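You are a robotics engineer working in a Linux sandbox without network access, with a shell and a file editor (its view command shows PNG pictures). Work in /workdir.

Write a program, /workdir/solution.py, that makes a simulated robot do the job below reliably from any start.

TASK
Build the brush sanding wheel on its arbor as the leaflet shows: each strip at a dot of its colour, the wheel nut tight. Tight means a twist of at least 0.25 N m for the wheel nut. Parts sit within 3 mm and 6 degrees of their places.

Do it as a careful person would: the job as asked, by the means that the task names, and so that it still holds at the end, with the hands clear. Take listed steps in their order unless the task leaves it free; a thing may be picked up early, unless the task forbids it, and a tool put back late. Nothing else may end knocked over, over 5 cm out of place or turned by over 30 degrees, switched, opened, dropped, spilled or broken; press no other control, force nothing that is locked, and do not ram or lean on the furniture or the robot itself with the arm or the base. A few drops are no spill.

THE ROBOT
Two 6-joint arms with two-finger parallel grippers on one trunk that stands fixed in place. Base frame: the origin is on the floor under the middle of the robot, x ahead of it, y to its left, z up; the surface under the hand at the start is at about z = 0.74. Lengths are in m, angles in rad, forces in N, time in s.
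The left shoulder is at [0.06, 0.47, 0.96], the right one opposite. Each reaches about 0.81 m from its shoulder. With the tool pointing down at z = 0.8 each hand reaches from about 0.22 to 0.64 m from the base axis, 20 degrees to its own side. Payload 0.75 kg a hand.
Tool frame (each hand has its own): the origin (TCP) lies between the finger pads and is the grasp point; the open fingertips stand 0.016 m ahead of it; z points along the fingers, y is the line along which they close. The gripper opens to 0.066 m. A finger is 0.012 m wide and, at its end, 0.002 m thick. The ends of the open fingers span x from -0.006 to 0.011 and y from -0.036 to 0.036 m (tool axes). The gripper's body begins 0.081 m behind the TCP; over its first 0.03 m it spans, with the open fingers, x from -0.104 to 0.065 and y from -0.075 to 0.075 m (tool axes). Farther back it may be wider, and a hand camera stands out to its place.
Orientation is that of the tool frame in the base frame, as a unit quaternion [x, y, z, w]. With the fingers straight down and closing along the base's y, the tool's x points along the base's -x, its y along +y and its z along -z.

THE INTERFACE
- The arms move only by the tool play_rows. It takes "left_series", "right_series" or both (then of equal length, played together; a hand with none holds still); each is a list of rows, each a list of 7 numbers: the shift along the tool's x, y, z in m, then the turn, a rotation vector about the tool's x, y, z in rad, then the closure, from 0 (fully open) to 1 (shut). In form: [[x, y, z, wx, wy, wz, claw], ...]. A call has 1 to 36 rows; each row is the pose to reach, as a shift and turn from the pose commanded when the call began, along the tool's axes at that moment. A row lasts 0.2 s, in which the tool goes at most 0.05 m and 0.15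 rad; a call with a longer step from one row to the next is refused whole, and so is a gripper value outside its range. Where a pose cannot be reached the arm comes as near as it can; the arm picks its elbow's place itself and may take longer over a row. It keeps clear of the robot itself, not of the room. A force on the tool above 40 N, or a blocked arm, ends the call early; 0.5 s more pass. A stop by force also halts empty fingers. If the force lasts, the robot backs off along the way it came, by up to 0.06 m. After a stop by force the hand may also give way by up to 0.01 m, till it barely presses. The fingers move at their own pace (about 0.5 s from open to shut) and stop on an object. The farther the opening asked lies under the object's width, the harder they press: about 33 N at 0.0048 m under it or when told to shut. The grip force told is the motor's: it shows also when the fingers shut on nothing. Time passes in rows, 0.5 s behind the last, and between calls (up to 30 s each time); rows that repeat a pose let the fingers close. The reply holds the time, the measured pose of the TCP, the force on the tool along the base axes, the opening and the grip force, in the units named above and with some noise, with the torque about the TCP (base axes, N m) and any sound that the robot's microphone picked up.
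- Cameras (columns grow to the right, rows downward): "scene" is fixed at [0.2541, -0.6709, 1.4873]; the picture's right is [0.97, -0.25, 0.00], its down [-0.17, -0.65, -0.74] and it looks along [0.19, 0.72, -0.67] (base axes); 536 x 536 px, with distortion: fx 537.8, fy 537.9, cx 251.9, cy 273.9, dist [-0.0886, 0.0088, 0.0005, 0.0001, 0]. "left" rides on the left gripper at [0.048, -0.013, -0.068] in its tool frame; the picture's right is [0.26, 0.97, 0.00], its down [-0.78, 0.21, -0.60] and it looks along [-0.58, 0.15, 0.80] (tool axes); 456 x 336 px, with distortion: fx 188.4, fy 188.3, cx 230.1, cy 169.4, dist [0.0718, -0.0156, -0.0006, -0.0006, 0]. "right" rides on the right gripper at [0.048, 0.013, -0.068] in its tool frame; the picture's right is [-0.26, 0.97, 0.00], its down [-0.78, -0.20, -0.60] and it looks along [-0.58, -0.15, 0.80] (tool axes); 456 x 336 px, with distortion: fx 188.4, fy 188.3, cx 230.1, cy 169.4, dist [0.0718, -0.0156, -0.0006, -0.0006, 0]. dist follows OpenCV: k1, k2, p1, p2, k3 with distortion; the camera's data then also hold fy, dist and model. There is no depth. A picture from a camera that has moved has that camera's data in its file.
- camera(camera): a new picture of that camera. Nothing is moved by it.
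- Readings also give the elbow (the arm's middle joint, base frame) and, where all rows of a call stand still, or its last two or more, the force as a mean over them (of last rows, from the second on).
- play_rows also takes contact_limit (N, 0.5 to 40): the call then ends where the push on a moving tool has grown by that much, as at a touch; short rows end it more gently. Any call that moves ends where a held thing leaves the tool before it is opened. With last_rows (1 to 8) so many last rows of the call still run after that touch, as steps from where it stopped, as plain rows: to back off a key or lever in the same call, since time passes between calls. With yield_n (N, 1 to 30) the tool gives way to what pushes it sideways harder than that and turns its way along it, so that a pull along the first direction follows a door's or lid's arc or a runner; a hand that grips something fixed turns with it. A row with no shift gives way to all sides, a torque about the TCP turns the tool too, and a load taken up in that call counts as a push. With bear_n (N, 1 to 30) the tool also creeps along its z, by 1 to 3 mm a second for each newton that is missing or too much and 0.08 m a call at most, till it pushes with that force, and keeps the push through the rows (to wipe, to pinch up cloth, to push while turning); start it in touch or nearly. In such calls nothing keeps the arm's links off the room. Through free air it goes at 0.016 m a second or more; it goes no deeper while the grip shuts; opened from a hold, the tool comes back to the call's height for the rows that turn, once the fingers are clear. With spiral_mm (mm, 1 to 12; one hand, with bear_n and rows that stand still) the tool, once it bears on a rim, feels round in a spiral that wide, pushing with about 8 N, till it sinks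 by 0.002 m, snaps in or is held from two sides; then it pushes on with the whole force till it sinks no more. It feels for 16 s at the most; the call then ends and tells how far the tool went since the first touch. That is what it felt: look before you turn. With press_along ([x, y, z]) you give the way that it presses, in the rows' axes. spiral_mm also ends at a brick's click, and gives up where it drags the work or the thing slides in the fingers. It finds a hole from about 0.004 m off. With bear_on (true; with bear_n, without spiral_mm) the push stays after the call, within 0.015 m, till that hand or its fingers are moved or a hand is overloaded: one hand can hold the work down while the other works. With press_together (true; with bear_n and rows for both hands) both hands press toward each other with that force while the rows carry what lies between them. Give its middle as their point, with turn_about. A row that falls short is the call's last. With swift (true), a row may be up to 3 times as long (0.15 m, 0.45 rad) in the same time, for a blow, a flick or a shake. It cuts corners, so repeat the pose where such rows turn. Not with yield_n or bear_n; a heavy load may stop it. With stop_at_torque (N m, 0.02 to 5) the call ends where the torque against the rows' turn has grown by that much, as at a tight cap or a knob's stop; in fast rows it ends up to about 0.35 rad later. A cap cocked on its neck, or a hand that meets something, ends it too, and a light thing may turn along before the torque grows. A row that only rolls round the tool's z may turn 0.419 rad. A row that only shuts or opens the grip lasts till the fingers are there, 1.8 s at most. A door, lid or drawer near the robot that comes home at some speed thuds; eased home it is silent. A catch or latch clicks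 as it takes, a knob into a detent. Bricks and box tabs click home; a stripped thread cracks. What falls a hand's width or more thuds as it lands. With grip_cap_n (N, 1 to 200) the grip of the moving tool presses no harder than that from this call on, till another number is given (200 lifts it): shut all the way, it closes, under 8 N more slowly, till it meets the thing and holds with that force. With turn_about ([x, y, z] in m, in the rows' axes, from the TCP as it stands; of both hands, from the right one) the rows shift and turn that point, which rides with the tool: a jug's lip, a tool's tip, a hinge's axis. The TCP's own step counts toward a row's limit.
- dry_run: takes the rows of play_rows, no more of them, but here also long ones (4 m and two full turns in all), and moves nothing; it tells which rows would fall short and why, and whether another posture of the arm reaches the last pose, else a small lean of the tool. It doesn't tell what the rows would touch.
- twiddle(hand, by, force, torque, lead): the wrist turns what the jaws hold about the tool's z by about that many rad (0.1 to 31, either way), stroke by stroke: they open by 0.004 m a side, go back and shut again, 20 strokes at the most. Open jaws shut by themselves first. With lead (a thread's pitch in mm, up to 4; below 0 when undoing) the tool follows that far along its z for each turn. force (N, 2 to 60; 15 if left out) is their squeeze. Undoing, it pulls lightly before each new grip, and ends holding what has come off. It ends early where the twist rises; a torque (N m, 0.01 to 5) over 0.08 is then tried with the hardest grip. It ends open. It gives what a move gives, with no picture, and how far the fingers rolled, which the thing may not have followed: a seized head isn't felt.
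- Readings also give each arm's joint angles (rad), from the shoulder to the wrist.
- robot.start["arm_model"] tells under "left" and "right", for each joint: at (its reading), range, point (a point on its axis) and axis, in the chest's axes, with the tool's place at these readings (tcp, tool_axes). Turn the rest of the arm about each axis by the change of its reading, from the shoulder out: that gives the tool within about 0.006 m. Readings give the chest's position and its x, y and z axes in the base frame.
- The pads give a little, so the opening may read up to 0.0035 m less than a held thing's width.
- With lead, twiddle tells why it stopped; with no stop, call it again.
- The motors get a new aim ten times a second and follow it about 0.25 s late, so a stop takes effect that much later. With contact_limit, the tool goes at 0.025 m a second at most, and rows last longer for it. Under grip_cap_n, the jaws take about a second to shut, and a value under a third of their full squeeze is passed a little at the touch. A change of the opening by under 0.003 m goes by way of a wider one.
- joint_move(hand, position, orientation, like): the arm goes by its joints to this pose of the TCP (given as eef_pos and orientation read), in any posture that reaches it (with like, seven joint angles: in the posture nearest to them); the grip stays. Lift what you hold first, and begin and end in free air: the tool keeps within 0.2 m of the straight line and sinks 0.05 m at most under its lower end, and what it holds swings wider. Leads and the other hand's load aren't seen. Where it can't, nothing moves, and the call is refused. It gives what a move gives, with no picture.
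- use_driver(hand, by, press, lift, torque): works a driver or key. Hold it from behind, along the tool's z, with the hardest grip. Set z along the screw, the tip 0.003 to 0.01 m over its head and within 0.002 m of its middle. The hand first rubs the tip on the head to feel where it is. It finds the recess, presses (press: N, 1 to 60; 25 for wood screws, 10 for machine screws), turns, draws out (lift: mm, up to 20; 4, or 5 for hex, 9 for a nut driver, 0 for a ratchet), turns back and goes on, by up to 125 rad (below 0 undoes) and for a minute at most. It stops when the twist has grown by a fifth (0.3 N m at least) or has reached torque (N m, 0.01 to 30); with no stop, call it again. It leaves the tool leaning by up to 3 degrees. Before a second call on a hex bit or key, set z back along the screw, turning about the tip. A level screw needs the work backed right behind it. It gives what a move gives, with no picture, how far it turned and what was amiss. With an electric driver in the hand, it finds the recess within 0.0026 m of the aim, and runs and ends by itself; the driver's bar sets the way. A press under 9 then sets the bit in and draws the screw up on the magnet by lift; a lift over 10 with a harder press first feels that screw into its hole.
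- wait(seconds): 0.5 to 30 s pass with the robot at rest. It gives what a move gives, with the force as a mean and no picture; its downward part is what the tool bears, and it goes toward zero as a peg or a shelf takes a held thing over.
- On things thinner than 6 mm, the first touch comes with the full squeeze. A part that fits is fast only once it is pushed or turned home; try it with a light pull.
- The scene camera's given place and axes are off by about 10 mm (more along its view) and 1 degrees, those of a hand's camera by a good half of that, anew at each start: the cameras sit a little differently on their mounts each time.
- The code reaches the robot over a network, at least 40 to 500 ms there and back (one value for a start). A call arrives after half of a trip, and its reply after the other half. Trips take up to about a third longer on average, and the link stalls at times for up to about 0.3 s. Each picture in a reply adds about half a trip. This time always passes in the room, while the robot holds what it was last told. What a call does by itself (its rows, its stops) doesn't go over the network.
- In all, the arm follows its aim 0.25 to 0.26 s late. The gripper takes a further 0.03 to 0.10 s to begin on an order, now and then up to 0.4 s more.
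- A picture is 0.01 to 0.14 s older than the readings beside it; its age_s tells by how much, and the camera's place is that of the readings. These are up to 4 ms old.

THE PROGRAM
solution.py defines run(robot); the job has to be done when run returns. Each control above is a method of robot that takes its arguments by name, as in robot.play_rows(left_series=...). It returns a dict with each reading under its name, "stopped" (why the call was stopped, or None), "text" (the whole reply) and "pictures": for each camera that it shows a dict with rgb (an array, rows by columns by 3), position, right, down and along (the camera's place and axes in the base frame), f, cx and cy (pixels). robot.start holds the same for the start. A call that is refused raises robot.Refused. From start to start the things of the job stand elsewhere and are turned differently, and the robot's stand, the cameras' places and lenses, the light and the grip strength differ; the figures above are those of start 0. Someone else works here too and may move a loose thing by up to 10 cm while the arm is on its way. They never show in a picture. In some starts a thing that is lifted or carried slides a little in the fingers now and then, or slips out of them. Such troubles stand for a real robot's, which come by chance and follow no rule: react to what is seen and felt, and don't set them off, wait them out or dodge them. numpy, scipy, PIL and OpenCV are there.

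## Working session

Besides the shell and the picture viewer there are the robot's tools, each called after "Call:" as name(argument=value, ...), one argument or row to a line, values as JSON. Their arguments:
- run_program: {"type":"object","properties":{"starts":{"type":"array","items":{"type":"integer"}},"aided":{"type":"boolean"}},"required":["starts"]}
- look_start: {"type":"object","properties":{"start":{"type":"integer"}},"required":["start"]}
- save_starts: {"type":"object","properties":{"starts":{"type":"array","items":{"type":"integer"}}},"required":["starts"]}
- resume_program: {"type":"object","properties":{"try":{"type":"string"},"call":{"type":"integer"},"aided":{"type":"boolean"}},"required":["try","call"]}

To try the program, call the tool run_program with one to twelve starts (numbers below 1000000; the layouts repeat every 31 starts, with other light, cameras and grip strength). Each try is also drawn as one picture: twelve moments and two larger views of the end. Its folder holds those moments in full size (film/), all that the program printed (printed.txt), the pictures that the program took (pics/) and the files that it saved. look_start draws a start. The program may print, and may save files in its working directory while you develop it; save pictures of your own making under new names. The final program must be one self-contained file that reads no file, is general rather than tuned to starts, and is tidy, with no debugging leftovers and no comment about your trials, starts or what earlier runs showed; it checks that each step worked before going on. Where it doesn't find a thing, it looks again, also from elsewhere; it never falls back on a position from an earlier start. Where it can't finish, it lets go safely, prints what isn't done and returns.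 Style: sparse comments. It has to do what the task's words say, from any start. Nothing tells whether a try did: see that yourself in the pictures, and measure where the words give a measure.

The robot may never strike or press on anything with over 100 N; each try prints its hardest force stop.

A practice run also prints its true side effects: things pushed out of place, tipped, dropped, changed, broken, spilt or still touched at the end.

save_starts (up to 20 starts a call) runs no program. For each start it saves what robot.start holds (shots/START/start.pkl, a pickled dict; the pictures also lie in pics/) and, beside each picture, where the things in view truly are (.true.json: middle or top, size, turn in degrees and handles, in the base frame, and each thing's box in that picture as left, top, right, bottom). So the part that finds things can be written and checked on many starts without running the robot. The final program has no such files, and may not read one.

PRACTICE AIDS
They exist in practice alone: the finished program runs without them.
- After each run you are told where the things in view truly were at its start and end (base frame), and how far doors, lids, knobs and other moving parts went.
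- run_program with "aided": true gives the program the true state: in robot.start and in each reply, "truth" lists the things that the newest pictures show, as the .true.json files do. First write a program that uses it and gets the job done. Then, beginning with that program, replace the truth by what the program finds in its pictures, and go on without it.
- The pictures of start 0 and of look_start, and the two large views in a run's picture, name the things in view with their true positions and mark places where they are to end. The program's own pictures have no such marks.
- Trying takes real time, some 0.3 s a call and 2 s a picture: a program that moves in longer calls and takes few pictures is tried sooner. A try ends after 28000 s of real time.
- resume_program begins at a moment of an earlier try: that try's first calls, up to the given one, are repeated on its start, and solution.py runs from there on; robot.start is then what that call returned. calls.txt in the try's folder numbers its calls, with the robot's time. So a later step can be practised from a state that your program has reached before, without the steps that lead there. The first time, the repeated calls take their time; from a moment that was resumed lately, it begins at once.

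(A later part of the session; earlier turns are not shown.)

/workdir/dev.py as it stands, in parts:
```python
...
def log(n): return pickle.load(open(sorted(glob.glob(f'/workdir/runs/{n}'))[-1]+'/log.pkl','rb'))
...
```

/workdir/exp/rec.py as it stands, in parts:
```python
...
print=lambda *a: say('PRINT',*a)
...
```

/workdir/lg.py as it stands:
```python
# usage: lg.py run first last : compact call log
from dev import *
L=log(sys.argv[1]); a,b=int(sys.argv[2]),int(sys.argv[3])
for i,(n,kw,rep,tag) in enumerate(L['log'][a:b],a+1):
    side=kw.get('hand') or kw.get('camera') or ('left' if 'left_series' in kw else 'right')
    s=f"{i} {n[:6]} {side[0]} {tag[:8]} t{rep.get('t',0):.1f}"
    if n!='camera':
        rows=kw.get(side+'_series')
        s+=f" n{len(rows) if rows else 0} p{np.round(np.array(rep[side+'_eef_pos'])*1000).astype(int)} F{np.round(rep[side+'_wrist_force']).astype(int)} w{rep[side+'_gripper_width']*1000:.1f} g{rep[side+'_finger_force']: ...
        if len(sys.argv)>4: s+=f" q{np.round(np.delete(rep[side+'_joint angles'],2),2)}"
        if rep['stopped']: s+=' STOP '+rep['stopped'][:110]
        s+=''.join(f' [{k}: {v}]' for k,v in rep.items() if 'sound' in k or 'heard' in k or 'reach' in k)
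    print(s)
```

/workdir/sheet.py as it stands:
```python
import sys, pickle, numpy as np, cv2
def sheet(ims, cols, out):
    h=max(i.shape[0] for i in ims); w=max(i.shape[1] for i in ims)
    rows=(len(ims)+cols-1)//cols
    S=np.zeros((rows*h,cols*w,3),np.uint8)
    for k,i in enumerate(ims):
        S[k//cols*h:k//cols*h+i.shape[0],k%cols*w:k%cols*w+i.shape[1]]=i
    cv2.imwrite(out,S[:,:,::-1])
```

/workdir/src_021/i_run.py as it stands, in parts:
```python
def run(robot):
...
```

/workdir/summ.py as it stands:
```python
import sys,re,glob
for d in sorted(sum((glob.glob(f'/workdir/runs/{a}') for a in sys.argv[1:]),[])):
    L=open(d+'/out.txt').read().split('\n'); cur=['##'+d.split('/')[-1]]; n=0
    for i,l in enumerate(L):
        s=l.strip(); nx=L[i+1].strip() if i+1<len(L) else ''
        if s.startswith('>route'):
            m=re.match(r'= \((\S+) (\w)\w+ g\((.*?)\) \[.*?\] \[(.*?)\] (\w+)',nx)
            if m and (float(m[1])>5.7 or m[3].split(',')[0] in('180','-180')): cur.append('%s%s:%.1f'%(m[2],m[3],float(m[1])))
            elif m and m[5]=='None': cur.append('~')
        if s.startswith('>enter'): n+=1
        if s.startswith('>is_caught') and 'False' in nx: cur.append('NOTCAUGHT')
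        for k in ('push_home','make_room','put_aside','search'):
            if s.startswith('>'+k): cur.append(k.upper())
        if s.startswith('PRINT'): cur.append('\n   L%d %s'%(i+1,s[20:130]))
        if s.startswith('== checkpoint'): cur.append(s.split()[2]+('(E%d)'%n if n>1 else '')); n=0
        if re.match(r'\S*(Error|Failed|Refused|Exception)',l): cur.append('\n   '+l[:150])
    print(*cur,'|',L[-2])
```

Call:
run_program(
  starts=[8,9,11,18,23,25,44,37,38,41,43,45],
  aided=true,
)

```text
start 8: the program ran to its end; ended at 1753 s after 668 calls; force stops 0; side effects: none; picture: runs/033_start8/film.png
truly, at the start (base frame, m): spacer collar middle [0.58, 0.211, 0.748], turned 126.0 degrees; flange middle [0.697, 0.312, 0.745], turned -72.0 degrees; flange middle [0.614, 0.081, 0.745], turned -9.0 degrees; slotted hub middle [0.353, 0.246, 0.77], turned -64.0 degrees; coarse brush strip middle [0.397, 0.377, 0.778], turned -99.0 degrees; coarse brush strip middle [0.436, 0.371, 0.778], turned -99.0 degrees; coarse brush strip middle [0.476, 0.365, 0.778], turned -99.0 degrees; coarse brush strip middle [0.515, 0.358, 0.778], turned -99.0 degrees; coarse brush strip middle [0.555, 0.352, 0.778], turned -99.0 degrees; coarse brush strip middle [0.594, 0.346, 0.778], turned -99.0 degrees; fine brush strip middle [0.326, -0.313, 0.778], turned -84.0 degrees; fine brush strip middle [0.365, -0.309, 0.778], turned -84.0 degrees; fine brush strip middle [0.405, -0.305, 0.778], turned -84.0 degrees; fine brush strip middle [0.445, -0.301, 0.778], turned -84.0 degrees; fine brush strip middle [0.485, -0.297, 0.778], turned -84.0 degrees; fine brush strip middle [0.525, -0.293, 0.778], turned -84.0 degrees
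truly, at the end (base frame, m): flange middle [0.525, 0.032, 0.845], turned -100.0 degrees; slotted hub middle [0.525, 0.032, 0.81], turned 32.0 degrees; coarse brush strip middle [0.566, 0.009, 0.81], turned -29.0 degrees; coarse brush strip middle [0.524, 0.079, 0.81], turned 91.0 degrees; coarse brush strip middle [0.527, -0.015, 0.81], turned -87.0 degrees; coarse brush strip middle [0.485, 0.008, 0.81], turned -150.0 degrees; coarse brush strip middle [0.484, 0.055, 0.81], turned 151.0 degrees; fine brush strip middle [0.478, 0.031, 0.81], turned 180.0 degrees; fine brush strip middle [0.549, -0.008, 0.81], turned -59.0 degrees; fine brush strip middle [0.572, 0.033, 0.81], turned 1.0 degrees; fine brush strip middle [0.502, -0.009, 0.81], turned -120.0 degrees; fine brush strip middle [0.548, 0.073, 0.81], turned 61.0 degrees; fine brush strip middle [0.501, 0.072, 0.81], turned 120.0 degrees; wheel nut middle [0.526, 0.032, 0.862], turned 23.0 degrees; coarse strip rack middle [0.495, 0.362, 0.752], turned -99.0 degrees; fine strip rack middle [0.426, -0.302, 0.752], turned -85.0 degrees

start 9: the program ran to its end; ended at 1738 s after 620 calls; force stops 0; side effects: none; picture: runs/033_start9/film.png
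truly, at the start (base frame, m): spacer collar middle [0.305, 0.057, 0.748], turned -162.0 degrees; flange middle [0.364, -0.06, 0.745], turned -115.0 degrees; flange middle [0.591, -0.061, 0.745], turned 124.0 degrees; slotted hub middle [0.661, 0.376, 0.77], turned -51.0 degrees; coarse brush strip middle [0.363, 0.305, 0.778], turned -77.0 degrees; coarse brush strip middle [0.402, 0.314, 0.778], turned -77.0 degrees; coarse brush strip middle [0.441, 0.323, 0.778], turned -77.0 degrees; coarse brush strip middle [0.48, 0.332, 0.778], turned -77.0 degrees; coarse brush strip middle [0.519, 0.341, 0.778], turned -77.0 degrees; coarse brush strip middle [0.558, 0.35, 0.778], turned -77.0 degrees; fine brush strip middle [0.444, -0.249, 0.778], turned -81.0 degrees; fine brush strip middle [0.484, -0.243, 0.778], turned -81.0 degrees; fine brush strip middle [0.523, -0.237, 0.778], turned -81.0 degrees; fine brush strip middle [0.563, -0.231, 0.778], turned -81.0 degrees; fine brush strip middle [0.602, -0.225, 0.778], turned -81.0 degrees; fine brush strip middle [0.642, -0.219, 0.778], turned -81.0 degrees
truly, at the end (base frame, m): flange middle [0.525, 0.031, 0.845], turned -37.0 degrees; flange middle [0.525, 0.032, 0.775], turned 179.0 degrees; slotted hub middle [0.525, 0.032, 0.81], turned -92.0 degrees; coarse brush strip middle [0.485, 0.057, 0.81], turned 148.0 degrees; coarse brush strip middle [0.527, 0.079, 0.81], turned 88.0 degrees; coarse brush strip middle [0.567, 0.054, 0.81], turned 28.0 degrees; coarse brush strip middle [0.524, -0.015, 0.81], turned -92.0 degrees; coarse brush strip middle [0.565, 0.007, 0.81], turned -32.0 degrees; coarse brush strip middle [0.484, 0.01, 0.81], turned -152.0 degrees; fine brush strip middle [0.478, 0.034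, 0.81], turned 178.0 degrees; fine brush strip middle [0.503, 0.073, 0.81], turned 118.0 degrees; fine brush strip middle [0.5, -0.008, 0.81], turned -122.0 degrees; fine brush strip middle [0.55, 0.072, 0.81], turned 58.0 degrees; fine brush strip middle [0.572, 0.03, 0.81], turned -2.0 degrees; fine brush strip middle [0.548, -0.009, 0.81], turned -62.0 degrees; wheel nut middle [0.526, 0.032, 0.862], turned -7.0 degrees

start 11: the program ran to its end; ended at 1890 s after 681 calls; force stops 0; side effects: none; picture: runs/033_start11/film.png
truly, at the start (base frame, m): spacer collar middle [0.554, 0.213, 0.748], turned 168.0 degrees; flange middle [0.62, 0.059, 0.745], turned -140.0 degrees; flange middle [0.582, -0.141, 0.745], turned -142.0 degrees; slotted hub middle [0.468, 0.166, 0.77], turned -35.0 degrees; coarse brush strip middle [0.479, 0.347, 0.778], turned -90.0 degrees; coarse brush strip middle [0.519, 0.347, 0.778], turned -90.0 degrees; coarse brush strip middle [0.559, 0.347, 0.778], turned -90.0 degrees; coarse brush strip middle [0.599, 0.348, 0.778], turned -90.0 degrees; coarse brush strip middle [0.639, 0.348, 0.778], turned -90.0 degrees; coarse brush strip middle [0.679, 0.348, 0.778], turned -90.0 degrees; fine brush strip middle [0.49, -0.259, 0.778], turned -117.0 degrees; fine brush strip middle [0.526, -0.277, 0.778], turned -117.0 degrees; fine brush strip middle [0.561, -0.295, 0.778], turned -117.0 degrees; fine brush strip middle [0.597, -0.313, 0.778], turned -117.0 degrees; fine brush strip middle [0.632, -0.332, 0.778], turned -117.0 degrees; fine brush strip middle [0.668, -0.35, 0.778], turned -117.0 degrees
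truly, at the end (base frame, m): flange middle [0.525, 0.032, 0.845], turned -153.0 degrees; slotted hub middle [0.525, 0.032, 0.81], turned 30.0 degrees; coarse brush strip middle [0.526, 0.079, 0.81], turned 89.0 degrees; coarse brush strip middle [0.525, -0.015, 0.81], turned -90.0 degrees; coarse brush strip middle [0.566, 0.055, 0.81], turned 29.0 degrees; coarse brush strip middle [0.484, 0.009, 0.81], turned -150.0 degrees; coarse brush strip middle [0.566, 0.008, 0.81], turned -31.0 degrees; coarse brush strip middle [0.485, 0.056, 0.81], turned 150.0 degrees; fine brush strip middle [0.502, 0.073, 0.81], turned 119.0 degrees; fine brush strip middle [0.478, 0.033, 0.81], turned 180.0 degrees; fine brush strip middle [0.572, 0.031, 0.81], turned -1.0 degrees; fine brush strip middle [0.549, 0.073, 0.81], turned 60.0 degrees; fine brush strip middle [0.501, -0.008, 0.81], turned -120.0 degrees; fine brush strip middle [0.548, -0.009, 0.81], turned -61.0 degrees; wheel nut middle [0.524, 0.031, 0.862], turned -152.0 degrees; coarse strip rack middle [0.574, 0.349, 0.752], turned -89.0 degrees

start 18: the program ran to its end; ended at 1914 s after 633 calls; force stops 0; side effects: none; picture: runs/033_start18/film.png
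truly, at the start (base frame, m): spacer collar middle [0.275, 0.113, 0.748], turned 104.0 degrees; flange middle [0.558, -0.091, 0.745], turned 89.0 degrees; flange middle [0.333, -0.107, 0.745], turned 96.0 degrees; slotted hub middle [0.399, 0.106, 0.77], turned -95.0 degrees; coarse brush strip middle [0.493, 0.377, 0.778], turned -99.0 degrees; coarse brush strip middle [0.533, 0.371, 0.778], turned -99.0 degrees; coarse brush strip middle [0.572, 0.365, 0.778], turned -99.0 degrees; coarse brush strip middle [0.612, 0.358, 0.778], turned -99.0 degrees; coarse brush strip middle [0.652, 0.352, 0.778], turned -99.0 degrees; coarse brush strip middle [0.691, 0.346, 0.778], turned -99.0 degrees; fine brush strip middle [0.305, -0.263, 0.778], turned -78.0 degrees; fine brush strip middle [0.344, -0.255, 0.778], turned -78.0 degrees; fine brush strip middle [0.383, -0.246, 0.778], turned -78.0 degrees; fine brush strip middle [0.422, -0.237, 0.778], turned -78.0 degrees; fine brush strip middle [0.461, -0.229, 0.778], turned -78.0 degrees; fine brush strip middle [0.5, -0.22, 0.778], turned -78.0 degrees
truly, at the end (base frame, m): spacer collar middle [0.525, 0.032, 0.762], turned 154.0 degrees; flange middle [0.525, 0.032, 0.775], turned 79.0 degrees; flange middle [0.525, 0.032, 0.845], turned 175.0 degrees; slotted hub middle [0.525, 0.032, 0.81], turned -29.0 degrees; coarse brush strip middle [0.566, 0.009, 0.81], turned -29.0 degrees; coarse brush strip middle [0.524, 0.079, 0.81], turned 91.0 degrees; coarse brush strip middle [0.566, 0.056, 0.81], turned 31.0 degrees; coarse brush strip middle [0.526, -0.015, 0.81], turned -89.0 degrees; coarse brush strip middle [0.485, 0.008, 0.81], turned -149.0 degrees; coarse brush strip middle [0.484, 0.054, 0.81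], turned 153.0 degrees; fine brush strip middle [0.478, 0.031, 0.81], turned -180.0 degrees; fine brush strip middle [0.549, -0.009, 0.81], turned -59.0 degrees; fine brush strip middle [0.501, 0.072, 0.81], turned 122.0 degrees; fine brush strip middle [0.502, -0.009, 0.81], turned -120.0 degrees; fine brush strip middle [0.548, 0.073, 0.81], turned 62.0 degrees; fine brush strip middle [0.572, 0.032, 0.81], turned 0.0 degrees

start 23: the program ran to its end; ended at 1941 s after 742 calls; force stops 0; side effects: none; picture: runs/033_start23/film.png
truly, at the start (base frame, m): spacer collar middle [0.618, -0.074, 0.748], turned -100.0 degrees; flange middle [0.491, 0.159, 0.745], turned 146.0 degrees; flange middle [0.418, -0.004, 0.745], turned 170.0 degrees; slotted hub middle [0.544, -0.127, 0.77], turned -111.0 degrees; coarse brush strip middle [0.478, 0.292, 0.778], turned -84.0 degrees; coarse brush strip middle [0.518, 0.296, 0.778], turned -84.0 degrees; coarse brush strip middle [0.557, 0.3, 0.778], turned -84.0 degrees; coarse brush strip middle [0.597, 0.304, 0.778], turned -84.0 degrees; coarse brush strip middle [0.637, 0.308, 0.778], turned -84.0 degrees; coarse brush strip middle [0.677, 0.312, 0.778], turned -84.0 degrees; fine brush strip middle [0.411, -0.325, 0.778], turned -78.0 degrees; fine brush strip middle [0.45, -0.317, 0.778], turned -78.0 degrees; fine brush strip middle [0.489, -0.308, 0.778], turned -78.0 degrees; fine brush strip middle [0.528, -0.3, 0.778], turned -78.0 degrees; fine brush strip middle [0.568, -0.291, 0.778], turned -78.0 degrees; fine brush strip middle [0.607, -0.283, 0.778], turned -78.0 degrees
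truly, at the end (base frame, m): flange middle [0.575, 0.032, 0.845], turned -153.0 degrees; slotted hub middle [0.575, 0.032, 0.81], turned -150.0 degrees; coarse brush strip middle [0.576, 0.079, 0.81], turned 89.0 degrees; coarse brush strip middle [0.616, 0.055, 0.81], turned 29.0 degrees; coarse brush strip middle [0.615, 0.008, 0.81], turned -31.0 degrees; coarse brush strip middle [0.574, -0.015, 0.81], turned -91.0 degrees; coarse brush strip middle [0.535, 0.056, 0.81], turned 149.0 degrees; coarse brush strip middle [0.534, 0.009, 0.81], turned -151.0 degrees; fine brush strip middle [0.528, 0.033, 0.81], turned 179.0 degrees; fine brush strip middle [0.598, -0.009, 0.81], turned -61.0 degrees; fine brush strip middle [0.551, -0.008, 0.81], turned -121.0 degrees; fine brush strip middle [0.598, 0.073, 0.81], turned 62.0 degrees; fine brush strip middle [0.552, 0.073, 0.81], turned 119.0 degrees; fine brush strip middle [0.622, 0.031, 0.81], turned -2.0 degrees; wheel nut middle [0.574, 0.031, 0.862], turned -120.0 degrees; fine strip rack middle [0.509, -0.303, 0.752], turned -78.0 degrees

start 25: the program ran to its end; ended at 1757 s after 618 calls; force stops 0; side effects: none; picture: runs/033_start25/film.png
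truly, at the start (base frame, m): spacer collar middle [0.484, 0.21, 0.748], turned 16.0 degrees; flange middle [0.753, 0.337, 0.745], turned -126.0 degrees; flange middle [0.595, -0.05, 0.745], turned 92.0 degrees; slotted hub middle [0.548, 0.129, 0.77], turned -72.0 degrees; coarse brush strip middle [0.376, 0.357, 0.778], turned -85.0 degrees; coarse brush strip middle [0.416, 0.361, 0.778], turned -85.0 degrees; coarse brush strip middle [0.456, 0.365, 0.778], turned -85.0 degrees; coarse brush strip middle [0.496, 0.368, 0.778], turned -85.0 degrees; coarse brush strip middle [0.536, 0.372, 0.778], turned -85.0 degrees; coarse brush strip middle [0.576, 0.376, 0.778], turned -85.0 degrees; fine brush strip middle [0.334, -0.166, 0.778], turned -88.0 degrees; fine brush strip middle [0.374, -0.164, 0.778], turned -88.0 degrees; fine brush strip middle [0.414, -0.163, 0.778], turned -88.0 degrees; fine brush strip middle [0.454, -0.161, 0.778], turned -88.0 degrees; fine brush strip middle [0.494, -0.16, 0.778], turned -88.0 degrees; fine brush strip middle [0.534, -0.158, 0.778], turned -88.0 degrees
truly, at the end (base frame, m): flange middle [0.525, 0.032, 0.845], turned 155.0 degrees; flange middle [0.525, 0.032, 0.775], turned 81.0 degrees; slotted hub middle [0.525, 0.032, 0.81], turned -31.0 degrees; coarse brush strip middle [0.485, 0.056, 0.81], turned 150.0 degrees; coarse brush strip middle [0.525, -0.015, 0.81], turned -91.0 degrees; coarse brush strip middle [0.526, 0.079, 0.81], turned 89.0 degrees; coarse brush strip middle [0.566, 0.055, 0.81], turned 29.0 degrees; coarse brush strip middle [0.566, 0.008, 0.81], turned -31.0 degrees; coarse brush strip middle [0.484, 0.009, 0.81], turned -151.0 degrees; fine brush strip middle [0.502, 0.073, 0.81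], turned 119.0 degrees; fine brush strip middle [0.478, 0.033, 0.81], turned 178.0 degrees; fine brush strip middle [0.501, -0.009, 0.81], turned -121.0 degrees; fine brush strip middle [0.549, 0.072, 0.81], turned 59.0 degrees; fine brush strip middle [0.572, 0.032, 0.81], turned 0.0 degrees; fine brush strip middle [0.548, -0.009, 0.81], turned -61.0 degrees; wheel nut middle [0.525, 0.031, 0.862], turned -93.0 degrees

start 44: the program ran to its end; ended at 2065 s after 717 calls; force stops 1, the hardest at 40 N; side effects: none; picture: runs/033_start44/film.png
truly, at the start (base frame, m): spacer collar middle [0.322, 0.357, 0.748], turned -163.0 degrees; flange middle [0.528, 0.303, 0.745], turned 180.0 degrees; flange middle [0.461, 0.138, 0.745], turned -16.0 degrees; slotted hub middle [0.59, -0.039, 0.77], turned -143.0 degrees; coarse brush strip middle [0.502, 0.463, 0.778], turned -81.0 degrees; coarse brush strip middle [0.542, 0.469, 0.778], turned -81.0 degrees; coarse brush strip middle [0.581, 0.475, 0.778], turned -81.0 degrees; coarse brush strip middle [0.621, 0.481, 0.778], turned -81.0 degrees; coarse brush strip middle [0.66, 0.488, 0.778], turned -81.0 degrees; coarse brush strip middle [0.7, 0.494, 0.778], turned -81.0 degrees; fine brush strip middle [0.375, -0.177, 0.778], turned -100.0 degrees; fine brush strip middle [0.414, -0.184, 0.778], turned -100.0 degrees; fine brush strip middle [0.453, -0.191, 0.778], turned -100.0 degrees; fine brush strip middle [0.493, -0.198, 0.778], turned -100.0 degrees; fine brush strip middle [0.532, -0.206, 0.778], turned -100.0 degrees; fine brush strip middle [0.571, -0.213, 0.778], turned -100.0 degrees
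truly, at the end (base frame, m): flange middle [0.575, 0.132, 0.845], turned -79.0 degrees; slotted hub middle [0.575, 0.132, 0.81], turned 150.0 degrees; coarse brush strip middle [0.616, 0.109, 0.81], turned -30.0 degrees; coarse brush strip middle [0.616, 0.156, 0.81], turned 30.0 degrees; coarse brush strip middle [0.575, 0.179, 0.81], turned 90.0 degrees; coarse brush strip middle [0.534, 0.156, 0.81], turned 150.0 degrees; coarse brush strip middle [0.534, 0.109, 0.81], turned -150.0 degrees; coarse brush strip middle [0.575, 0.085, 0.81], turned -90.0 degrees; fine brush strip middle [0.551, 0.092, 0.81], turned -120.0 degrees; fine brush strip middle [0.552, 0.173, 0.81], turned 120.0 degrees; fine brush strip middle [0.528, 0.132, 0.81], turned -180.0 degrees; fine brush strip middle [0.622, 0.132, 0.81], turned 0.0 degrees; fine brush strip middle [0.599, 0.092, 0.81], turned -60.0 degrees; wheel nut middle [0.575, 0.133, 0.862], turned 84.0 degrees; coarse strip rack middle [0.601, 0.479, 0.752], turned -81.0 degrees; fine strip rack middle [0.473, -0.194, 0.752], turned -100.0 degrees

start 37: the program ran to its end; ended at 1583 s after 613 calls; force stops 0; side effects: none; picture: runs/033_start37/film.png
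truly, at the start (base frame, m): spacer collar middle [0.6, 0.123, 0.748], turned -12.0 degrees; flange middle [0.529, -0.095, 0.745], turned -170.0 degrees; flange middle [0.426, 0.117, 0.745], turned 73.0 degrees; slotted hub middle [0.443, 0.444, 0.77], turned -44.0 degrees; coarse brush strip middle [0.436, 0.289, 0.778], turned -82.0 degrees; coarse brush strip middle [0.476, 0.295, 0.778], turned -82.0 degrees; coarse brush strip middle [0.515, 0.3, 0.778], turned -82.0 degrees; coarse brush strip middle [0.555, 0.306, 0.778], turned -82.0 degrees; coarse brush strip middle [0.594, 0.311, 0.778], turned -82.0 degrees; coarse brush strip middle [0.634, 0.317, 0.778], turned -82.0 degrees; fine brush strip middle [0.364, -0.287, 0.778], turned -92.0 degrees; fine brush strip middle [0.404, -0.288, 0.778], turned -92.0 degrees; fine brush strip middle [0.444, -0.29, 0.778], turned -92.0 degrees; fine brush strip middle [0.484, -0.291, 0.778], turned -92.0 degrees; fine brush strip middle [0.524, -0.293, 0.778], turned -92.0 degrees; fine brush strip middle [0.564, -0.295, 0.778], turned -92.0 degrees
truly, at the end (base frame, m): flange middle [0.525, 0.032, 0.845], turned 163.0 degrees; slotted hub middle [0.525, 0.032, 0.81], turned 29.0 degrees; coarse brush strip middle [0.566, 0.054, 0.81], turned 29.0 degrees; coarse brush strip middle [0.526, 0.079, 0.81], turned 89.0 degrees; coarse brush strip middle [0.524, -0.015, 0.81], turned -91.0 degrees; coarse brush strip middle [0.484, 0.009, 0.81], turned -151.0 degrees; coarse brush strip middle [0.565, 0.007, 0.81], turned -31.0 degrees; coarse brush strip middle [0.485, 0.056, 0.81], turned 149.0 degrees; fine brush strip middle [0.548, -0.009, 0.81], turned -61.0 degrees; fine brush strip middle [0.502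, 0.073, 0.81], turned 119.0 degrees; fine brush strip middle [0.478, 0.033, 0.81], turned 179.0 degrees; fine brush strip middle [0.572, 0.031, 0.81], turned -1.0 degrees; fine brush strip middle [0.55, 0.072, 0.81], turned 59.0 degrees; fine brush strip middle [0.5, -0.008, 0.81], turned -122.0 degrees; wheel nut middle [0.524, 0.033, 0.862], turned 117.0 degrees; fine strip rack middle [0.466, -0.29, 0.752], turned -92.0 degrees

start 38: the program ran to its end; ended at 1804 s after 650 calls; force stops 0; side effects: none; picture: runs/033_start38/film.png
truly, at the start (base frame, m): spacer collar middle [0.434, 0.072, 0.748], turned 36.0 degrees; flange middle [0.496, -0.129, 0.745], turned -97.0 degrees; flange middle [0.352, 0.075, 0.745], turned 89.0 degrees; slotted hub middle [0.6, -0.086, 0.77], turned 155.0 degrees; coarse brush strip middle [0.345, 0.36, 0.778], turned -116.0 degrees; coarse brush strip middle [0.38, 0.343, 0.778], turned -116.0 degrees; coarse brush strip middle [0.416, 0.325, 0.778], turned -116.0 degrees; coarse brush strip middle [0.452, 0.307, 0.778], turned -116.0 degrees; coarse brush strip middle [0.488, 0.29, 0.778], turned -116.0 degrees; coarse brush strip middle [0.524, 0.272, 0.778], turned -116.0 degrees; fine brush strip middle [0.317, -0.272, 0.778], turned -104.0 degrees; fine brush strip middle [0.356, -0.282, 0.778], turned -104.0 degrees; fine brush strip middle [0.395, -0.292, 0.778], turned -104.0 degrees; fine brush strip middle [0.433, -0.302, 0.778], turned -104.0 degrees; fine brush strip middle [0.472, -0.311, 0.778], turned -104.0 degrees; fine brush strip middle [0.511, -0.321, 0.778], turned -104.0 degrees
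truly, at the end (base frame, m): flange middle [0.525, 0.032, 0.845], turned 90.0 degrees; slotted hub middle [0.525, 0.032, 0.81], turned 150.0 degrees; coarse brush strip middle [0.525, 0.079, 0.81], turned 89.0 degrees; coarse brush strip middle [0.566, 0.055, 0.81], turned 29.0 degrees; coarse brush strip middle [0.484, 0.056, 0.81], turned 149.0 degrees; coarse brush strip middle [0.524, -0.015, 0.81], turned -90.0 degrees; coarse brush strip middle [0.565, 0.008, 0.81], turned -30.0 degrees; coarse brush strip middle [0.484, 0.009, 0.81], turned -151.0 degrees; fine brush strip middle [0.549, 0.072, 0.81], turned 59.0 degrees; fine brush strip middle [0.548, -0.009, 0.81], turned -61.0 degrees; fine brush strip middle [0.502, 0.073, 0.81], turned 118.0 degrees; fine brush strip middle [0.478, 0.032, 0.81], turned 180.0 degrees; fine brush strip middle [0.572, 0.032, 0.81], turned 0.0 degrees; fine brush strip middle [0.501, -0.009, 0.81], turned -121.0 degrees; wheel nut middle [0.526, 0.031, 0.862], turned -29.0 degrees; fine strip rack middle [0.414, -0.296, 0.752], turned -104.0 degrees

start 41: the program ran to its end; ended at 1638 s after 600 calls; force stops 0; side effects: none; picture: runs/033_start41/film.png
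truly, at the start (base frame, m): spacer collar middle [0.585, 0.108, 0.748], turned -82.0 degrees; flange middle [0.312, -0.029, 0.745], turned 161.0 degrees; flange middle [0.58, -0.164, 0.745], turned 160.0 degrees; slotted hub middle [0.388, 0.088, 0.77], turned -50.0 degrees; coarse brush strip middle [0.418, 0.219, 0.778], turned -74.0 degrees; coarse brush strip middle [0.456, 0.231, 0.778], turned -74.0 degrees; coarse brush strip middle [0.495, 0.242, 0.778], turned -74.0 degrees; coarse brush strip middle [0.533, 0.253, 0.778], turned -74.0 degrees; coarse brush strip middle [0.571, 0.264, 0.778], turned -74.0 degrees; coarse brush strip middle [0.61, 0.275, 0.778], turned -74.0 degrees; fine brush strip middle [0.398, -0.269, 0.778], turned -90.0 degrees; fine brush strip middle [0.438, -0.269, 0.778], turned -90.0 degrees; fine brush strip middle [0.478, -0.268, 0.778], turned -90.0 degrees; fine brush strip middle [0.518, -0.268, 0.778], turned -90.0 degrees; fine brush strip middle [0.558, -0.268, 0.778], turned -90.0 degrees; fine brush strip middle [0.598, -0.268, 0.778], turned -90.0 degrees
truly, at the end (base frame, m): flange middle [0.525, 0.032, 0.845], turned -130.0 degrees; slotted hub middle [0.525, 0.032, 0.81], turned 30.0 degrees; coarse brush strip middle [0.525, 0.079, 0.81], turned 89.0 degrees; coarse brush strip middle [0.484, 0.009, 0.81], turned -151.0 degrees; coarse brush strip middle [0.485, 0.056, 0.81], turned 150.0 degrees; coarse brush strip middle [0.525, -0.015, 0.81], turned -91.0 degrees; coarse brush strip middle [0.566, 0.008, 0.81], turned -30.0 degrees; fine brush strip middle [0.502, 0.073, 0.81], turned 119.0 degrees; fine brush strip middle [0.478, 0.033, 0.81], turned 179.0 degrees; fine brush strip middle [0.501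, -0.008, 0.81], turned -120.0 degrees; fine brush strip middle [0.572, 0.032, 0.81], turned -1.0 degrees; fine brush strip middle [0.548, -0.009, 0.81], turned -61.0 degrees; wheel nut middle [0.526, 0.032, 0.862], turned -8.0 degrees; fine strip rack middle [0.5, -0.267, 0.752], turned -90.0 degrees; coarse strip rack middle [0.513, 0.248, 0.752], turned -74.0 degrees

start 43: the program ran to its end; ended at 1906 s after 672 calls; force stops 0; side effects: none; picture: runs/033_start43/film.png
truly, at the start (base frame, m): spacer collar middle [0.352, -0.061, 0.748], turned 75.0 degrees; flange middle [0.377, 0.025, 0.745], turned -63.0 degrees; flange middle [0.541, -0.076, 0.745], turned -6.0 degrees; slotted hub middle [0.502, 0.224, 0.77], turned 80.0 degrees; coarse brush strip middle [0.462, 0.337, 0.778], turned -94.0 degrees; coarse brush strip middle [0.502, 0.334, 0.778], turned -94.0 degrees; coarse brush strip middle [0.542, 0.331, 0.778], turned -94.0 degrees; coarse brush strip middle [0.582, 0.328, 0.778], turned -94.0 degrees; coarse brush strip middle [0.622, 0.325, 0.778], turned -94.0 degrees; coarse brush strip middle [0.662, 0.322, 0.778], turned -94.0 degrees; fine brush strip middle [0.521, -0.324, 0.778], turned -76.0 degrees; fine brush strip middle [0.56, -0.314, 0.778], turned -76.0 degrees; fine brush strip middle [0.599, -0.305, 0.778], turned -76.0 degrees; fine brush strip middle [0.638, -0.296, 0.778], turned -76.0 degrees; fine brush strip middle [0.676, -0.286, 0.778], turned -76.0 degrees; fine brush strip middle [0.715, -0.277, 0.778], turned -76.0 degrees
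truly, at the end (base frame, m): flange middle [0.525, 0.032, 0.845], turned -63.0 degrees; slotted hub middle [0.525, 0.032, 0.81], turned -32.0 degrees; coarse brush strip middle [0.523, -0.015, 0.81], turned -92.0 degrees; coarse brush strip middle [0.565, 0.007, 0.81], turned -32.0 degrees; coarse brush strip middle [0.527, 0.079, 0.81], turned 88.0 degrees; coarse brush strip middle [0.567, 0.054, 0.81], turned 28.0 degrees; coarse brush strip middle [0.483, 0.01, 0.81], turned -152.0 degrees; coarse brush strip middle [0.485, 0.057, 0.81], turned 148.0 degrees; fine brush strip middle [0.55, 0.072, 0.81], turned 58.0 degrees; fine brush strip middle [0.478, 0.034, 0.81], turned 178.0 degrees; fine brush strip middle [0.5, -0.008, 0.81], turned -122.0 degrees; fine brush strip middle [0.503, 0.073, 0.81], turned 119.0 degrees; fine brush strip middle [0.572, 0.03, 0.81], turned -3.0 degrees; fine brush strip middle [0.546, -0.01, 0.81], turned -63.0 degrees; wheel nut middle [0.524, 0.031, 0.862], turned -154.0 degrees; coarse strip rack middle [0.56, 0.33, 0.752], turned -94.0 degrees

start 45: the program ran to its end; ended at 1955 s after 654 calls; force stops 0; side effects: none; picture: runs/033_start45/film.png
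truly, at the start (base frame, m): spacer collar middle [0.426, -0.017, 0.748], turned -178.0 degrees; flange middle [0.547, 0.143, 0.745], turned -2.0 degrees; flange middle [0.544, -0.169, 0.745], turned 51.0 degrees; slotted hub middle [0.428, 0.137, 0.77], turned 146.0 degrees; coarse brush strip middle [0.429, 0.312, 0.778], turned -79.0 degrees; coarse brush strip middle [0.469, 0.32, 0.778], turned -79.0 degrees; coarse brush strip middle [0.508, 0.327, 0.778], turned -79.0 degrees; coarse brush strip middle [0.547, 0.335, 0.778], turned -79.0 degrees; coarse brush strip middle [0.586, 0.343, 0.778], turned -79.0 degrees; coarse brush strip middle [0.625, 0.351, 0.778], turned -79.0 degrees; fine brush strip middle [0.345, -0.299, 0.778], turned -82.0 degrees; fine brush strip middle [0.384, -0.294, 0.778], turned -82.0 degrees; fine brush strip middle [0.424, -0.289, 0.778], turned -82.0 degrees; fine brush strip middle [0.463, -0.283, 0.778], turned -82.0 degrees; fine brush strip middle [0.503, -0.278, 0.778], turned -82.0 degrees; fine brush strip middle [0.543, -0.273, 0.778], turned -82.0 degrees
truly, at the end (base frame, m): spacer collar middle [0.525, 0.032, 0.762], turned 180.0 degrees; flange middle [0.525, 0.031, 0.775], turned 14.0 degrees; flange middle [0.525, 0.032, 0.845], turned 44.0 degrees; slotted hub middle [0.525, 0.032, 0.81], turned -146.0 degrees; coarse brush strip middle [0.564, 0.057, 0.81], turned 33.0 degrees; coarse brush strip middle [0.482, 0.051, 0.81], turned 158.0 degrees; coarse brush strip middle [0.523, 0.079, 0.81], turned 92.0 degrees; coarse brush strip middle [0.527, -0.015, 0.81], turned -87.0 degrees; coarse brush strip middle [0.567, 0.011, 0.81], turned -26.0 degrees; coarse brush strip middle [0.486, 0.006, 0.81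], turned -147.0 degrees; fine brush strip middle [0.551, -0.008, 0.81], turned -57.0 degrees; fine brush strip middle [0.5, 0.071, 0.81], turned 122.0 degrees; fine brush strip middle [0.478, 0.029, 0.81], turned -177.0 degrees; fine brush strip middle [0.546, 0.074, 0.81], turned 63.0 degrees; fine brush strip middle [0.504, -0.01, 0.81], turned -117.0 degrees; fine brush strip middle [0.572, 0.034, 0.81], turned 2.0 degrees
```

```bash
cd /workdir && python3 summ.py '033*'
```

```text
##033_start11 stock s1(E2) MAKE_ROOM l0,40:6.7 f2 h3 ~ c4 c5(E2) ~ c6 c7 ~ c8 c9(E2) f10 f11 ~ f12(E5) ~ f13 ~ f14 f15 f16 w17 
   L697 uilt and its nut is tight. | real 2149 cpu 92 robot 1890.2
##033_start18 stock s1 f2 h3 ~ c4 ~ c5 ~ c6 ~ c7 c8 c9 f10 f11 f12 ~ f13 ~ f14 ~ f15 f16 w17 
   L609 uilt and its nut is tight. | real 2120 cpu 105 robot 1914.1
##033_start23 stock MAKE_ROOM ~ s1 f2 h3 c4 ~ c5 ~ c6 ~ c7 ~ c8 c9 ~ f10 ~ f11 ~ f12 ~ f13 ~ f14 r-90,25:10.0 l180,50:7.9 f15 f16 w17 
   L682 uilt and its nut is tight. | real 2169 cpu 119 robot 1940.8
##033_start25 stock s1 MAKE_ROOM f2 h3 c4 c5 c6 c7 ~ c8 c9 f10 f11 f12 ~ f13 ~ f14 ~ f15 
   L503 the flange slipped out of the fingers. SEARCH MAKE_ROOM l0,45:6.6 f16 w17 
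   L613 uilt and its nut is tight. | real 1952 cpu 93 robot 1756.9
##033_start37 stock s1 f2 h3 c4 c5 c6 c7 ~ c8 c9 f10 f11 f12 ~ f13(E4) ~ f14 ~ f15 f16 w17 
   L615 uilt and its nut is tight. | real 1820 cpu 85 robot 1583.0
##033_start38 stock s1 f2 h3 ~ c4 ~ c5 ~ c6 ~ c7 c8 ~ c9 ~ f10 f11 f12 f13 r89,30:6.0 f14 ~ f15 f16 w17 
   L621 uilt and its nut is tight. | real 2021 cpu 114 robot 1804.1
##033_start41 stock s1 f2 h3 c4 c5 c6 c7 c8 ~ c9 f10 f11(E2) ~ f12 ~ f13 ~ f14 f15 f16 w17 
   L595 uilt and its nut is tight. | real 1892 cpu 86 robot 1638.0
##033_start43 stock s1(E2) f2 h3 c4 ~ c5 ~ c6 ~ c7 c8 c9(E3) ~ f10 ~ f11 ~ f12 ~ f13 ~ f14 f15 f16 w17 
   L655 uilt and its nut is tight. | real 2092 cpu 97 robot 1905.9
##033_start44 stock s1 f2(E3) ~ h3 l180,30:5.2 c4 ~ c5 ~ c6 c7 c8(E2) c9(E2) ~ f10 ~ f11 ~ f12 ~ f13 ~ f14(E2) r-90,30:7.5 l180,30:5.3 f15 f16(E3) w17 
   L716 uilt and its nut is tight. | real 2265 cpu 112 robot 2064.4
##033_start45 stock s1 f2 h3 c4 c5 c6 c7(E2) ~ c8 c9 ~ f10 f11 ~ f12 ~ f13 ~ f14 ~ f15 
   L524 the flange is not where it was. SEARCH f16(E2) w17 
   L644 uilt and its nut is tight. | real 2155 cpu 102 robot 1954.9
##033_start8 stock s1(E2) f2 h3 ~ c4 ~ c5 ~ c6 ~ c7 c8 c9 ~ f10(E2) f11 ~ f12 ~ f13 ~ f14 ~ f15 f16 w17 
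   L645 uilt and its nut is tight. | real 1999 cpu 117 robot 1753.3
##033_start9 stock s1 
   L41 the flange is not where it was. SEARCH f2 h3 c4(E2) c5 c6 c7 ~ c8 c9 f10 ~ f11 ~ f12 ~ f13 ~ f14 f15 f16 w17 
   L612 uilt and its nut is tight. | real 1938 cpu 94 robot 1737.6
```

```bash
cd /workdir && cp -r src src_033 && python3 - <<'E'
from dev import *
for s in (18,45):
    L=log(f'033_start{s}')
    print(s,[(t['name'],t['centre']) for p in L['pics'][-1:] for t in p['truth'] if 'nut' in t['name']])
L=log('033_start44')
for i,(n,kw,rep,tag) in enumerate(L['log']):
    if rep.get('stopped') and 'torque' not in rep['stopped']: print(i+1,tag,rep['stopped'][:200]); k=i
import subprocess
print(subprocess.run(f'python3 lg.py 033_start44 {k-4} {k+4} q',shell=True,capture_output=True,text=True).stdout)
for d in sorted(glob.glob('runs/033*')):
    L=log(d.split('/')[-1]); F=[(np.linalg.norm(rep[s+'_wrist_force']),tag) for n,kw,rep,tag in L['log'] if n=='play_rows' for s in ('left','right') if s+'_series' in kw]
    snd=[(tag,v) for n,kw,rep,tag in L['log'] for k,v in rep.items() if 'sound' in k or 'heard' in k]
    print(d,[(round(f),t) for f,t in sorted(F)[-3:]],snd[:5])
E
grep -n "Stopped\|regain" -B6 runs/033_start44/out.txt | grep -v "see#" | head -30
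```

```text
18 []
45 []
175 is_caught stopped in row 12 (left hand): the force on the tool passed its limit at 40 N (the readings are from after the stop); the commanded pose is now the measured one
171 play_r l enter t447.6 n19 p[605 112 904] F[-2  1  4] w6.2 g33 q[ 0.59  0.8   0.95 -0.06  0.87  0.09]
172 play_r l enter t452.2 n19 p[605 111 903] F[-4  2  2] w6.2 g33 q[ 0.6   0.8   0.95 -0.06  0.87  0.1 ]
173 play_r l enter t457.2 n21 p[604 111 893] F[0 0 5] w6.2 g33 q[ 0.6   0.8   0.97 -0.06  0.84  0.1 ]
174 play_r l slot_in t459.1 n6 p[605 110 884] F[-1 -1 12] w6.2 g33 q[ 0.6   0.81  0.99 -0.06  0.8   0.1 ]
175 play_r l is_caugh t462.6 n12 p[607 109 883] F[ 2 -2  4] w6.2 g33 q[ 0.6   0.84  0.92 -0.05  0.86  0.08] STOP stopped in row 12 (left hand): the force on the tool passed its limit at 40 N (the readings are from after the
176 joint_ l regain t463.6 n0 p[607 109 883] F[ 7 -4  2] w6.2 g32 q[ 0.6   0.84  0.93 -0.05  0.86  0.08]
177 play_r l is_caugh t465.4 n5 p[605 110 884] F[ 19 -12   2] w6.2 g33 q[ 0.6   0.81  0.98 -0.05  0.81  0.09]
178 play_r l slot_in t466.9 n3 p[605 111 881] F[ 18 -12   0] w28.6 g0 q[ 0.6   0.81  1.   -0.06  0.8   0.1 ]

runs/033_start11 [(31, 'slot_in'), (31, 'slot_in'), (31, 'stroke')] []
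runs/033_start18 [(30, 'slot_in'), (31, 'slot_in'), (34, 'stroke')] []
runs/033_start23 [(30, 'slide_on'), (32, 'slot_in'), (40, 'is_caught')] []
runs/033_start25 [(31, 'slot_in'), (31, 'slot_in'), (32, 'slot_in')] []
runs/033_start37 [(32, 'stroke'), (33, 'slot_in'), (33, 'stroke')] []
runs/033_start38 [(26, 'slide_on'), (27, 'slot_in'), (28, 'slot_in')] []
runs/033_start41 [(28, 'stroke'), (29, 'stroke'), (33, 'slot_in')] []
runs/033_start43 [(32, 'slot_in'), (33, 'slot_in'), (34, 'slot_in')] []
runs/033_start44 [(31, 'slot_in'), (35, 'slot_in'), (39, 'is_caught')] []
runs/033_start45 [(29, 'screw_down'), (31, 'stroke'), (33, 'slot_in')] []
runs/033_start8 [(29, 'slot_in'), (30, 'slot_in'), (31, 'slot_in')] []
runs/033_start9 [(31, 'stroke'), (32, 'screw_down'), (35, 'stroke')] []
137-   >sunk left [592.3 121.9 840.7 -30] @173 t457
138-    = 0.007648
139-   = True
140-  >sunk left [592.2 122.0 815.7 -30] @174 t459
141-   = -0.0089
142-  >is_caught left [592.2 122.0 815.7 -30] @174 t459
143:   >regain @175 t463
--
701-   = False
702-  nut height 110.8
703-  >stroke left [4.3 -0.0 131.1 180] 3.66 1.46 0.45 @699 t2017
704-   = False
705-  nut height 110.2
706-  >stroke left [4.3 -0.0 130.6 180] 3.66 1.46 0.45 @704 t2034
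707:   >regain @705 t2042
708-   = True
709-  nut height 109.2
710-  >stroke left [4.3 -0.0 129.8 180] 3.66 1.46 0.45 @710 t2051
711:   >regain @711 t2052
```

```bash
cd /workdir && ls runs/033_start45 runs/033_start45/film | head -40; python3 - <<'E'
from dev import *
L=log('033_start45'); print([t['name'] for t in L['pics'][-1]['truth']])
print(L['log'][-1][2]['text'][:1500])
from PIL import Image
print(Image.open('runs/033_start45/film.png').size)
E
grep "nut height" runs/033_start45/out.txt | tr '\n' ' '
```

```text
runs/033_start45:
calls.txt
film
film.png
log.pkl
out.txt
pics
printed.txt
solution.py

runs/033_start45/film:
00_0s.png
01_49s.png
02_104s.png
03_175s.png
04_276s.png
05_438s.png
06_681s.png
07_891s.png
08_1100s.png
09_1293s.png
10_1594s.png
11_1955s.png
['spacer collar', 'flange', 'flange', 'slotted hub', 'coarse brush strip', 'coarse brush strip', 'coarse brush strip', 'coarse brush strip', 'coarse brush strip', 'coarse brush strip', 'fine brush strip', 'fine brush strip', 'fine brush strip', 'fine brush strip', 'fine brush strip', 'fine brush strip']
t: 1954.9
left_eef_pos: [0.3019, 0.5157, 1.0069]
left_orientation: [0.004, 1.0, -0.013, -0.005]
left_wrist_force: [9.1, 1.7, 1.2]
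left_torque: [0.19, -0.3, -0.01]
left_gripper_width: 0.0659
left_finger_force: 0.1
left_joint angles: [-0.206, -0.346, 0.0, 2.103, 0.024, 1.4, -0.22]
left_elbow: [0.0161, 0.461, 1.262]
right_eef_pos: [0.2969, -0.5225, 1.0058]
right_orientation: [-0.013, 1.0, -0.011, -0.019]
right_wrist_force: [-0.4, 0.5, 0.4]
right_torque: [0.01, 0.0, 0.04]
right_gripper_width: 0.0659
right_finger_force: 0.1
right_joint angles: [-0.195, -0.346, 0.0, 2.107, -0.028, 1.414, -0.216]
right_elbow: [0.0149, -0.461, 1.262]
left joints allow a turn about the tool's z of: [2.793, -3.142]
chest position: [0.0002, 0.0001, 0.9601]
chest axes: [[1.0, 0.0, 0.0], [0.0, 1.0, 0.0], [0.0, 0.0, 1.0]]
(1280, 1000)
  nut height 120.3   nut height None   nut height None   nut height None   nut height None   nut height 117.2   nut height None   nut height None   nut height None   nut height None   nut height 114.2   nut height None   nut height None   nut height None   nut height 112.0   nut height None   nut height None   nut height None   nut height 109.8   nut height None 
```

View /workdir/runs/033_start45/film.png

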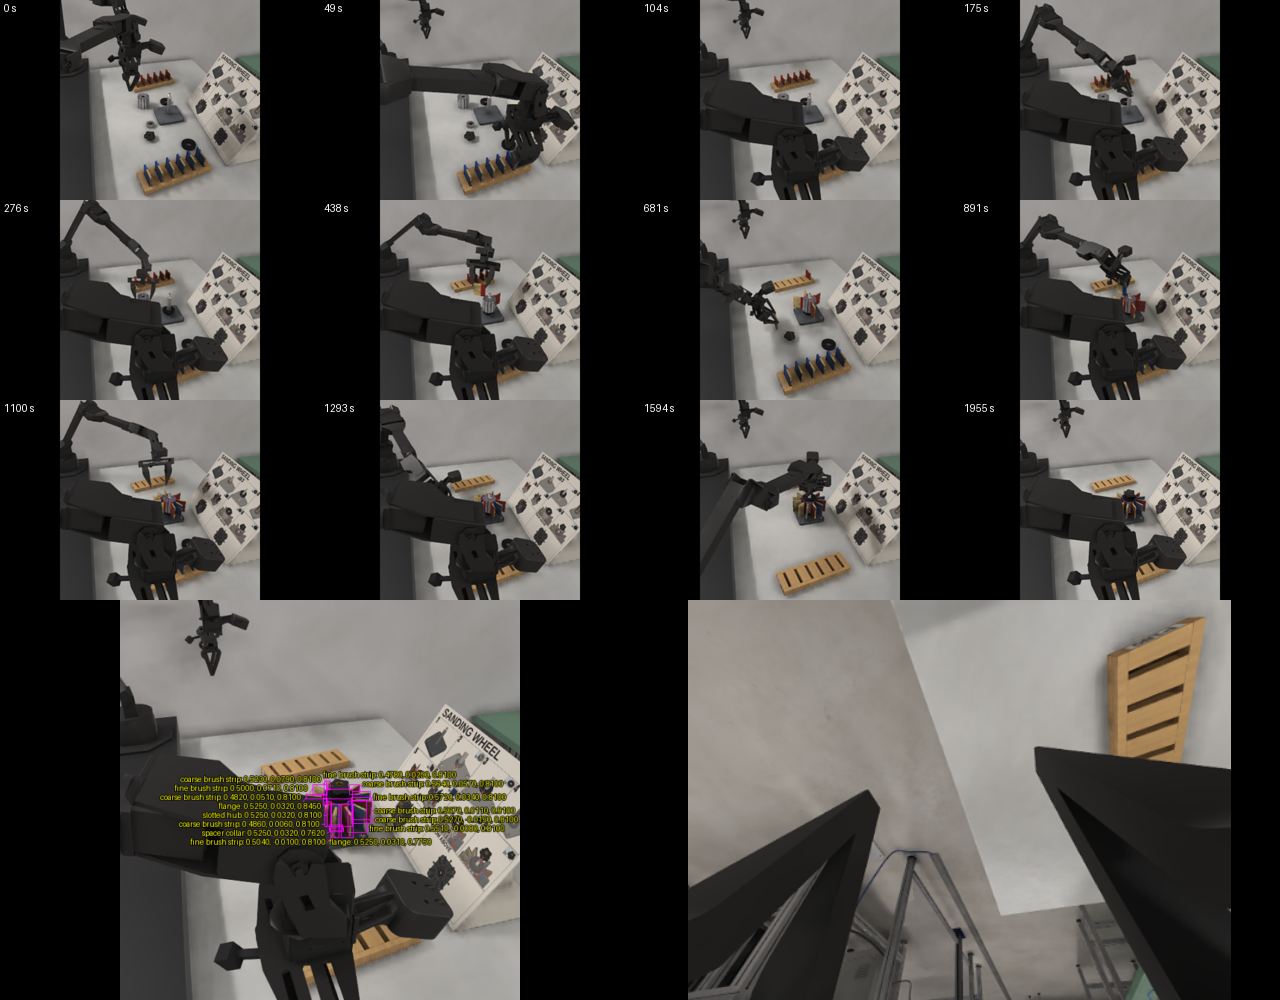

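```bash
cd /workdir && for d in runs/033*; do echo -n "${d#runs/033_} "; grep "nut height" $d/out.txt | awk '{printf "%s ",$3}'; echo; done; sed -n '/>screw_down/,$p' runs/033_start45/out.txt | grep -v "see#" | tail -22
```

```text
start11 120.0 119.3 118.8 118.3 117.5 116.8 116.8 115.8 115.2 114.2 113.5 113.5 112.8 112.2 111.8 111.2 110.5 109.8 109.5 
start18 118.0 120.0 119.3 118.8 118.5 117.8 117.0 116.5 116.2 115.2 114.5 114.0 113.2 112.8 112.2 111.5 111.0 110.5 110.5 110.5 
start23 119.8 119.8 119.3 118.5 118.3 117.8 117.2 116.8 116.8 116.0 115.8 115.0 114.5 114.0 113.8 112.8 112.2 112.5 111.8 111.2 110.8 110.5 110.0 109.8 109.5 
start25 118.5 119.0 118.3 117.2 117.5 116.0 115.8 116.0 114.5 114.8 113.5 113.0 112.8 112.2 111.8 110.8 110.5 110.0 109.8 109.8 
start37 118.3 119.3 118.5 118.0 117.5 116.5 116.0 115.5 114.8 114.5 113.8 113.2 112.5 111.8 110.8 110.8 110.0 109.8 109.5 109.5 
start38 118.5 119.5 119.3 118.8 117.8 117.5 116.8 115.8 115.2 114.8 114.0 113.5 113.2 112.5 111.8 111.0 110.8 110.2 110.0 109.2 
start41 119.5 118.3 118.0 117.0 116.8 116.0 115.2 114.8 114.0 113.8 112.5 111.8 111.2 111.0 110.5 109.5 109.5 109.8 108.5 
start43 120.5 119.3 118.8 118.3 117.5 116.8 116.2 115.5 115.0 114.2 113.8 113.2 112.5 111.8 111.2 110.8 110.2 109.8 109.5 
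start44 118.8 119.0 118.0 117.5 117.0 116.5 115.8 115.2 114.8 113.8 114.0 112.8 112.5 111.2 110.8 110.8 110.2 109.2 109.0 
start45 120.3 None None None None 117.2 None None None None 114.2 None None None 112.0 None None None 109.8 None 
start8 119.5 119.5 118.5 117.5 117.2 116.8 115.8 115.5 115.0 113.0 113.5 113.2 112.5 112.0 111.0 111.0 110.0 109.5 109.8 109.8 
start9 119.8 119.0 118.5 118.0 117.2 117.0 116.2 115.5 115.0 114.2 113.5 113.0 112.2 111.8 111.2 110.5 110.0 109.5 109.5 109.5 
  nut height 112.0
  >stroke left [5.3 -0.0 132.1 180] 3.44 1.346 0.45 @626 t1867
   = False
  nut height None
  >stroke left [5.3 -0.0 132.1 180] 3.44 1.346 0.45 @631 t1885
   = False
  nut height None
  >stroke left [5.3 -0.0 132.1 180] 3.44 1.346 0.45 @636 t1903
   = False
  nut height None
  >stroke left [5.3 -0.0 132.1 180] 3.44 1.346 0.45 @641 t1919
   >regain @642 t1929
   = True
  nut height 109.8
  >stroke left [5.3 -0.0 129.8 180] 3.44 1.346 0.45 @647 t1938
   >regain @648 t1941
   = True
  nut height None
  = True
== checkpoint w17 call 653 t 1947.8
PRINT The wheel is built and its nut is tight.
real 2155 cpu 102 robot 1954.9
```

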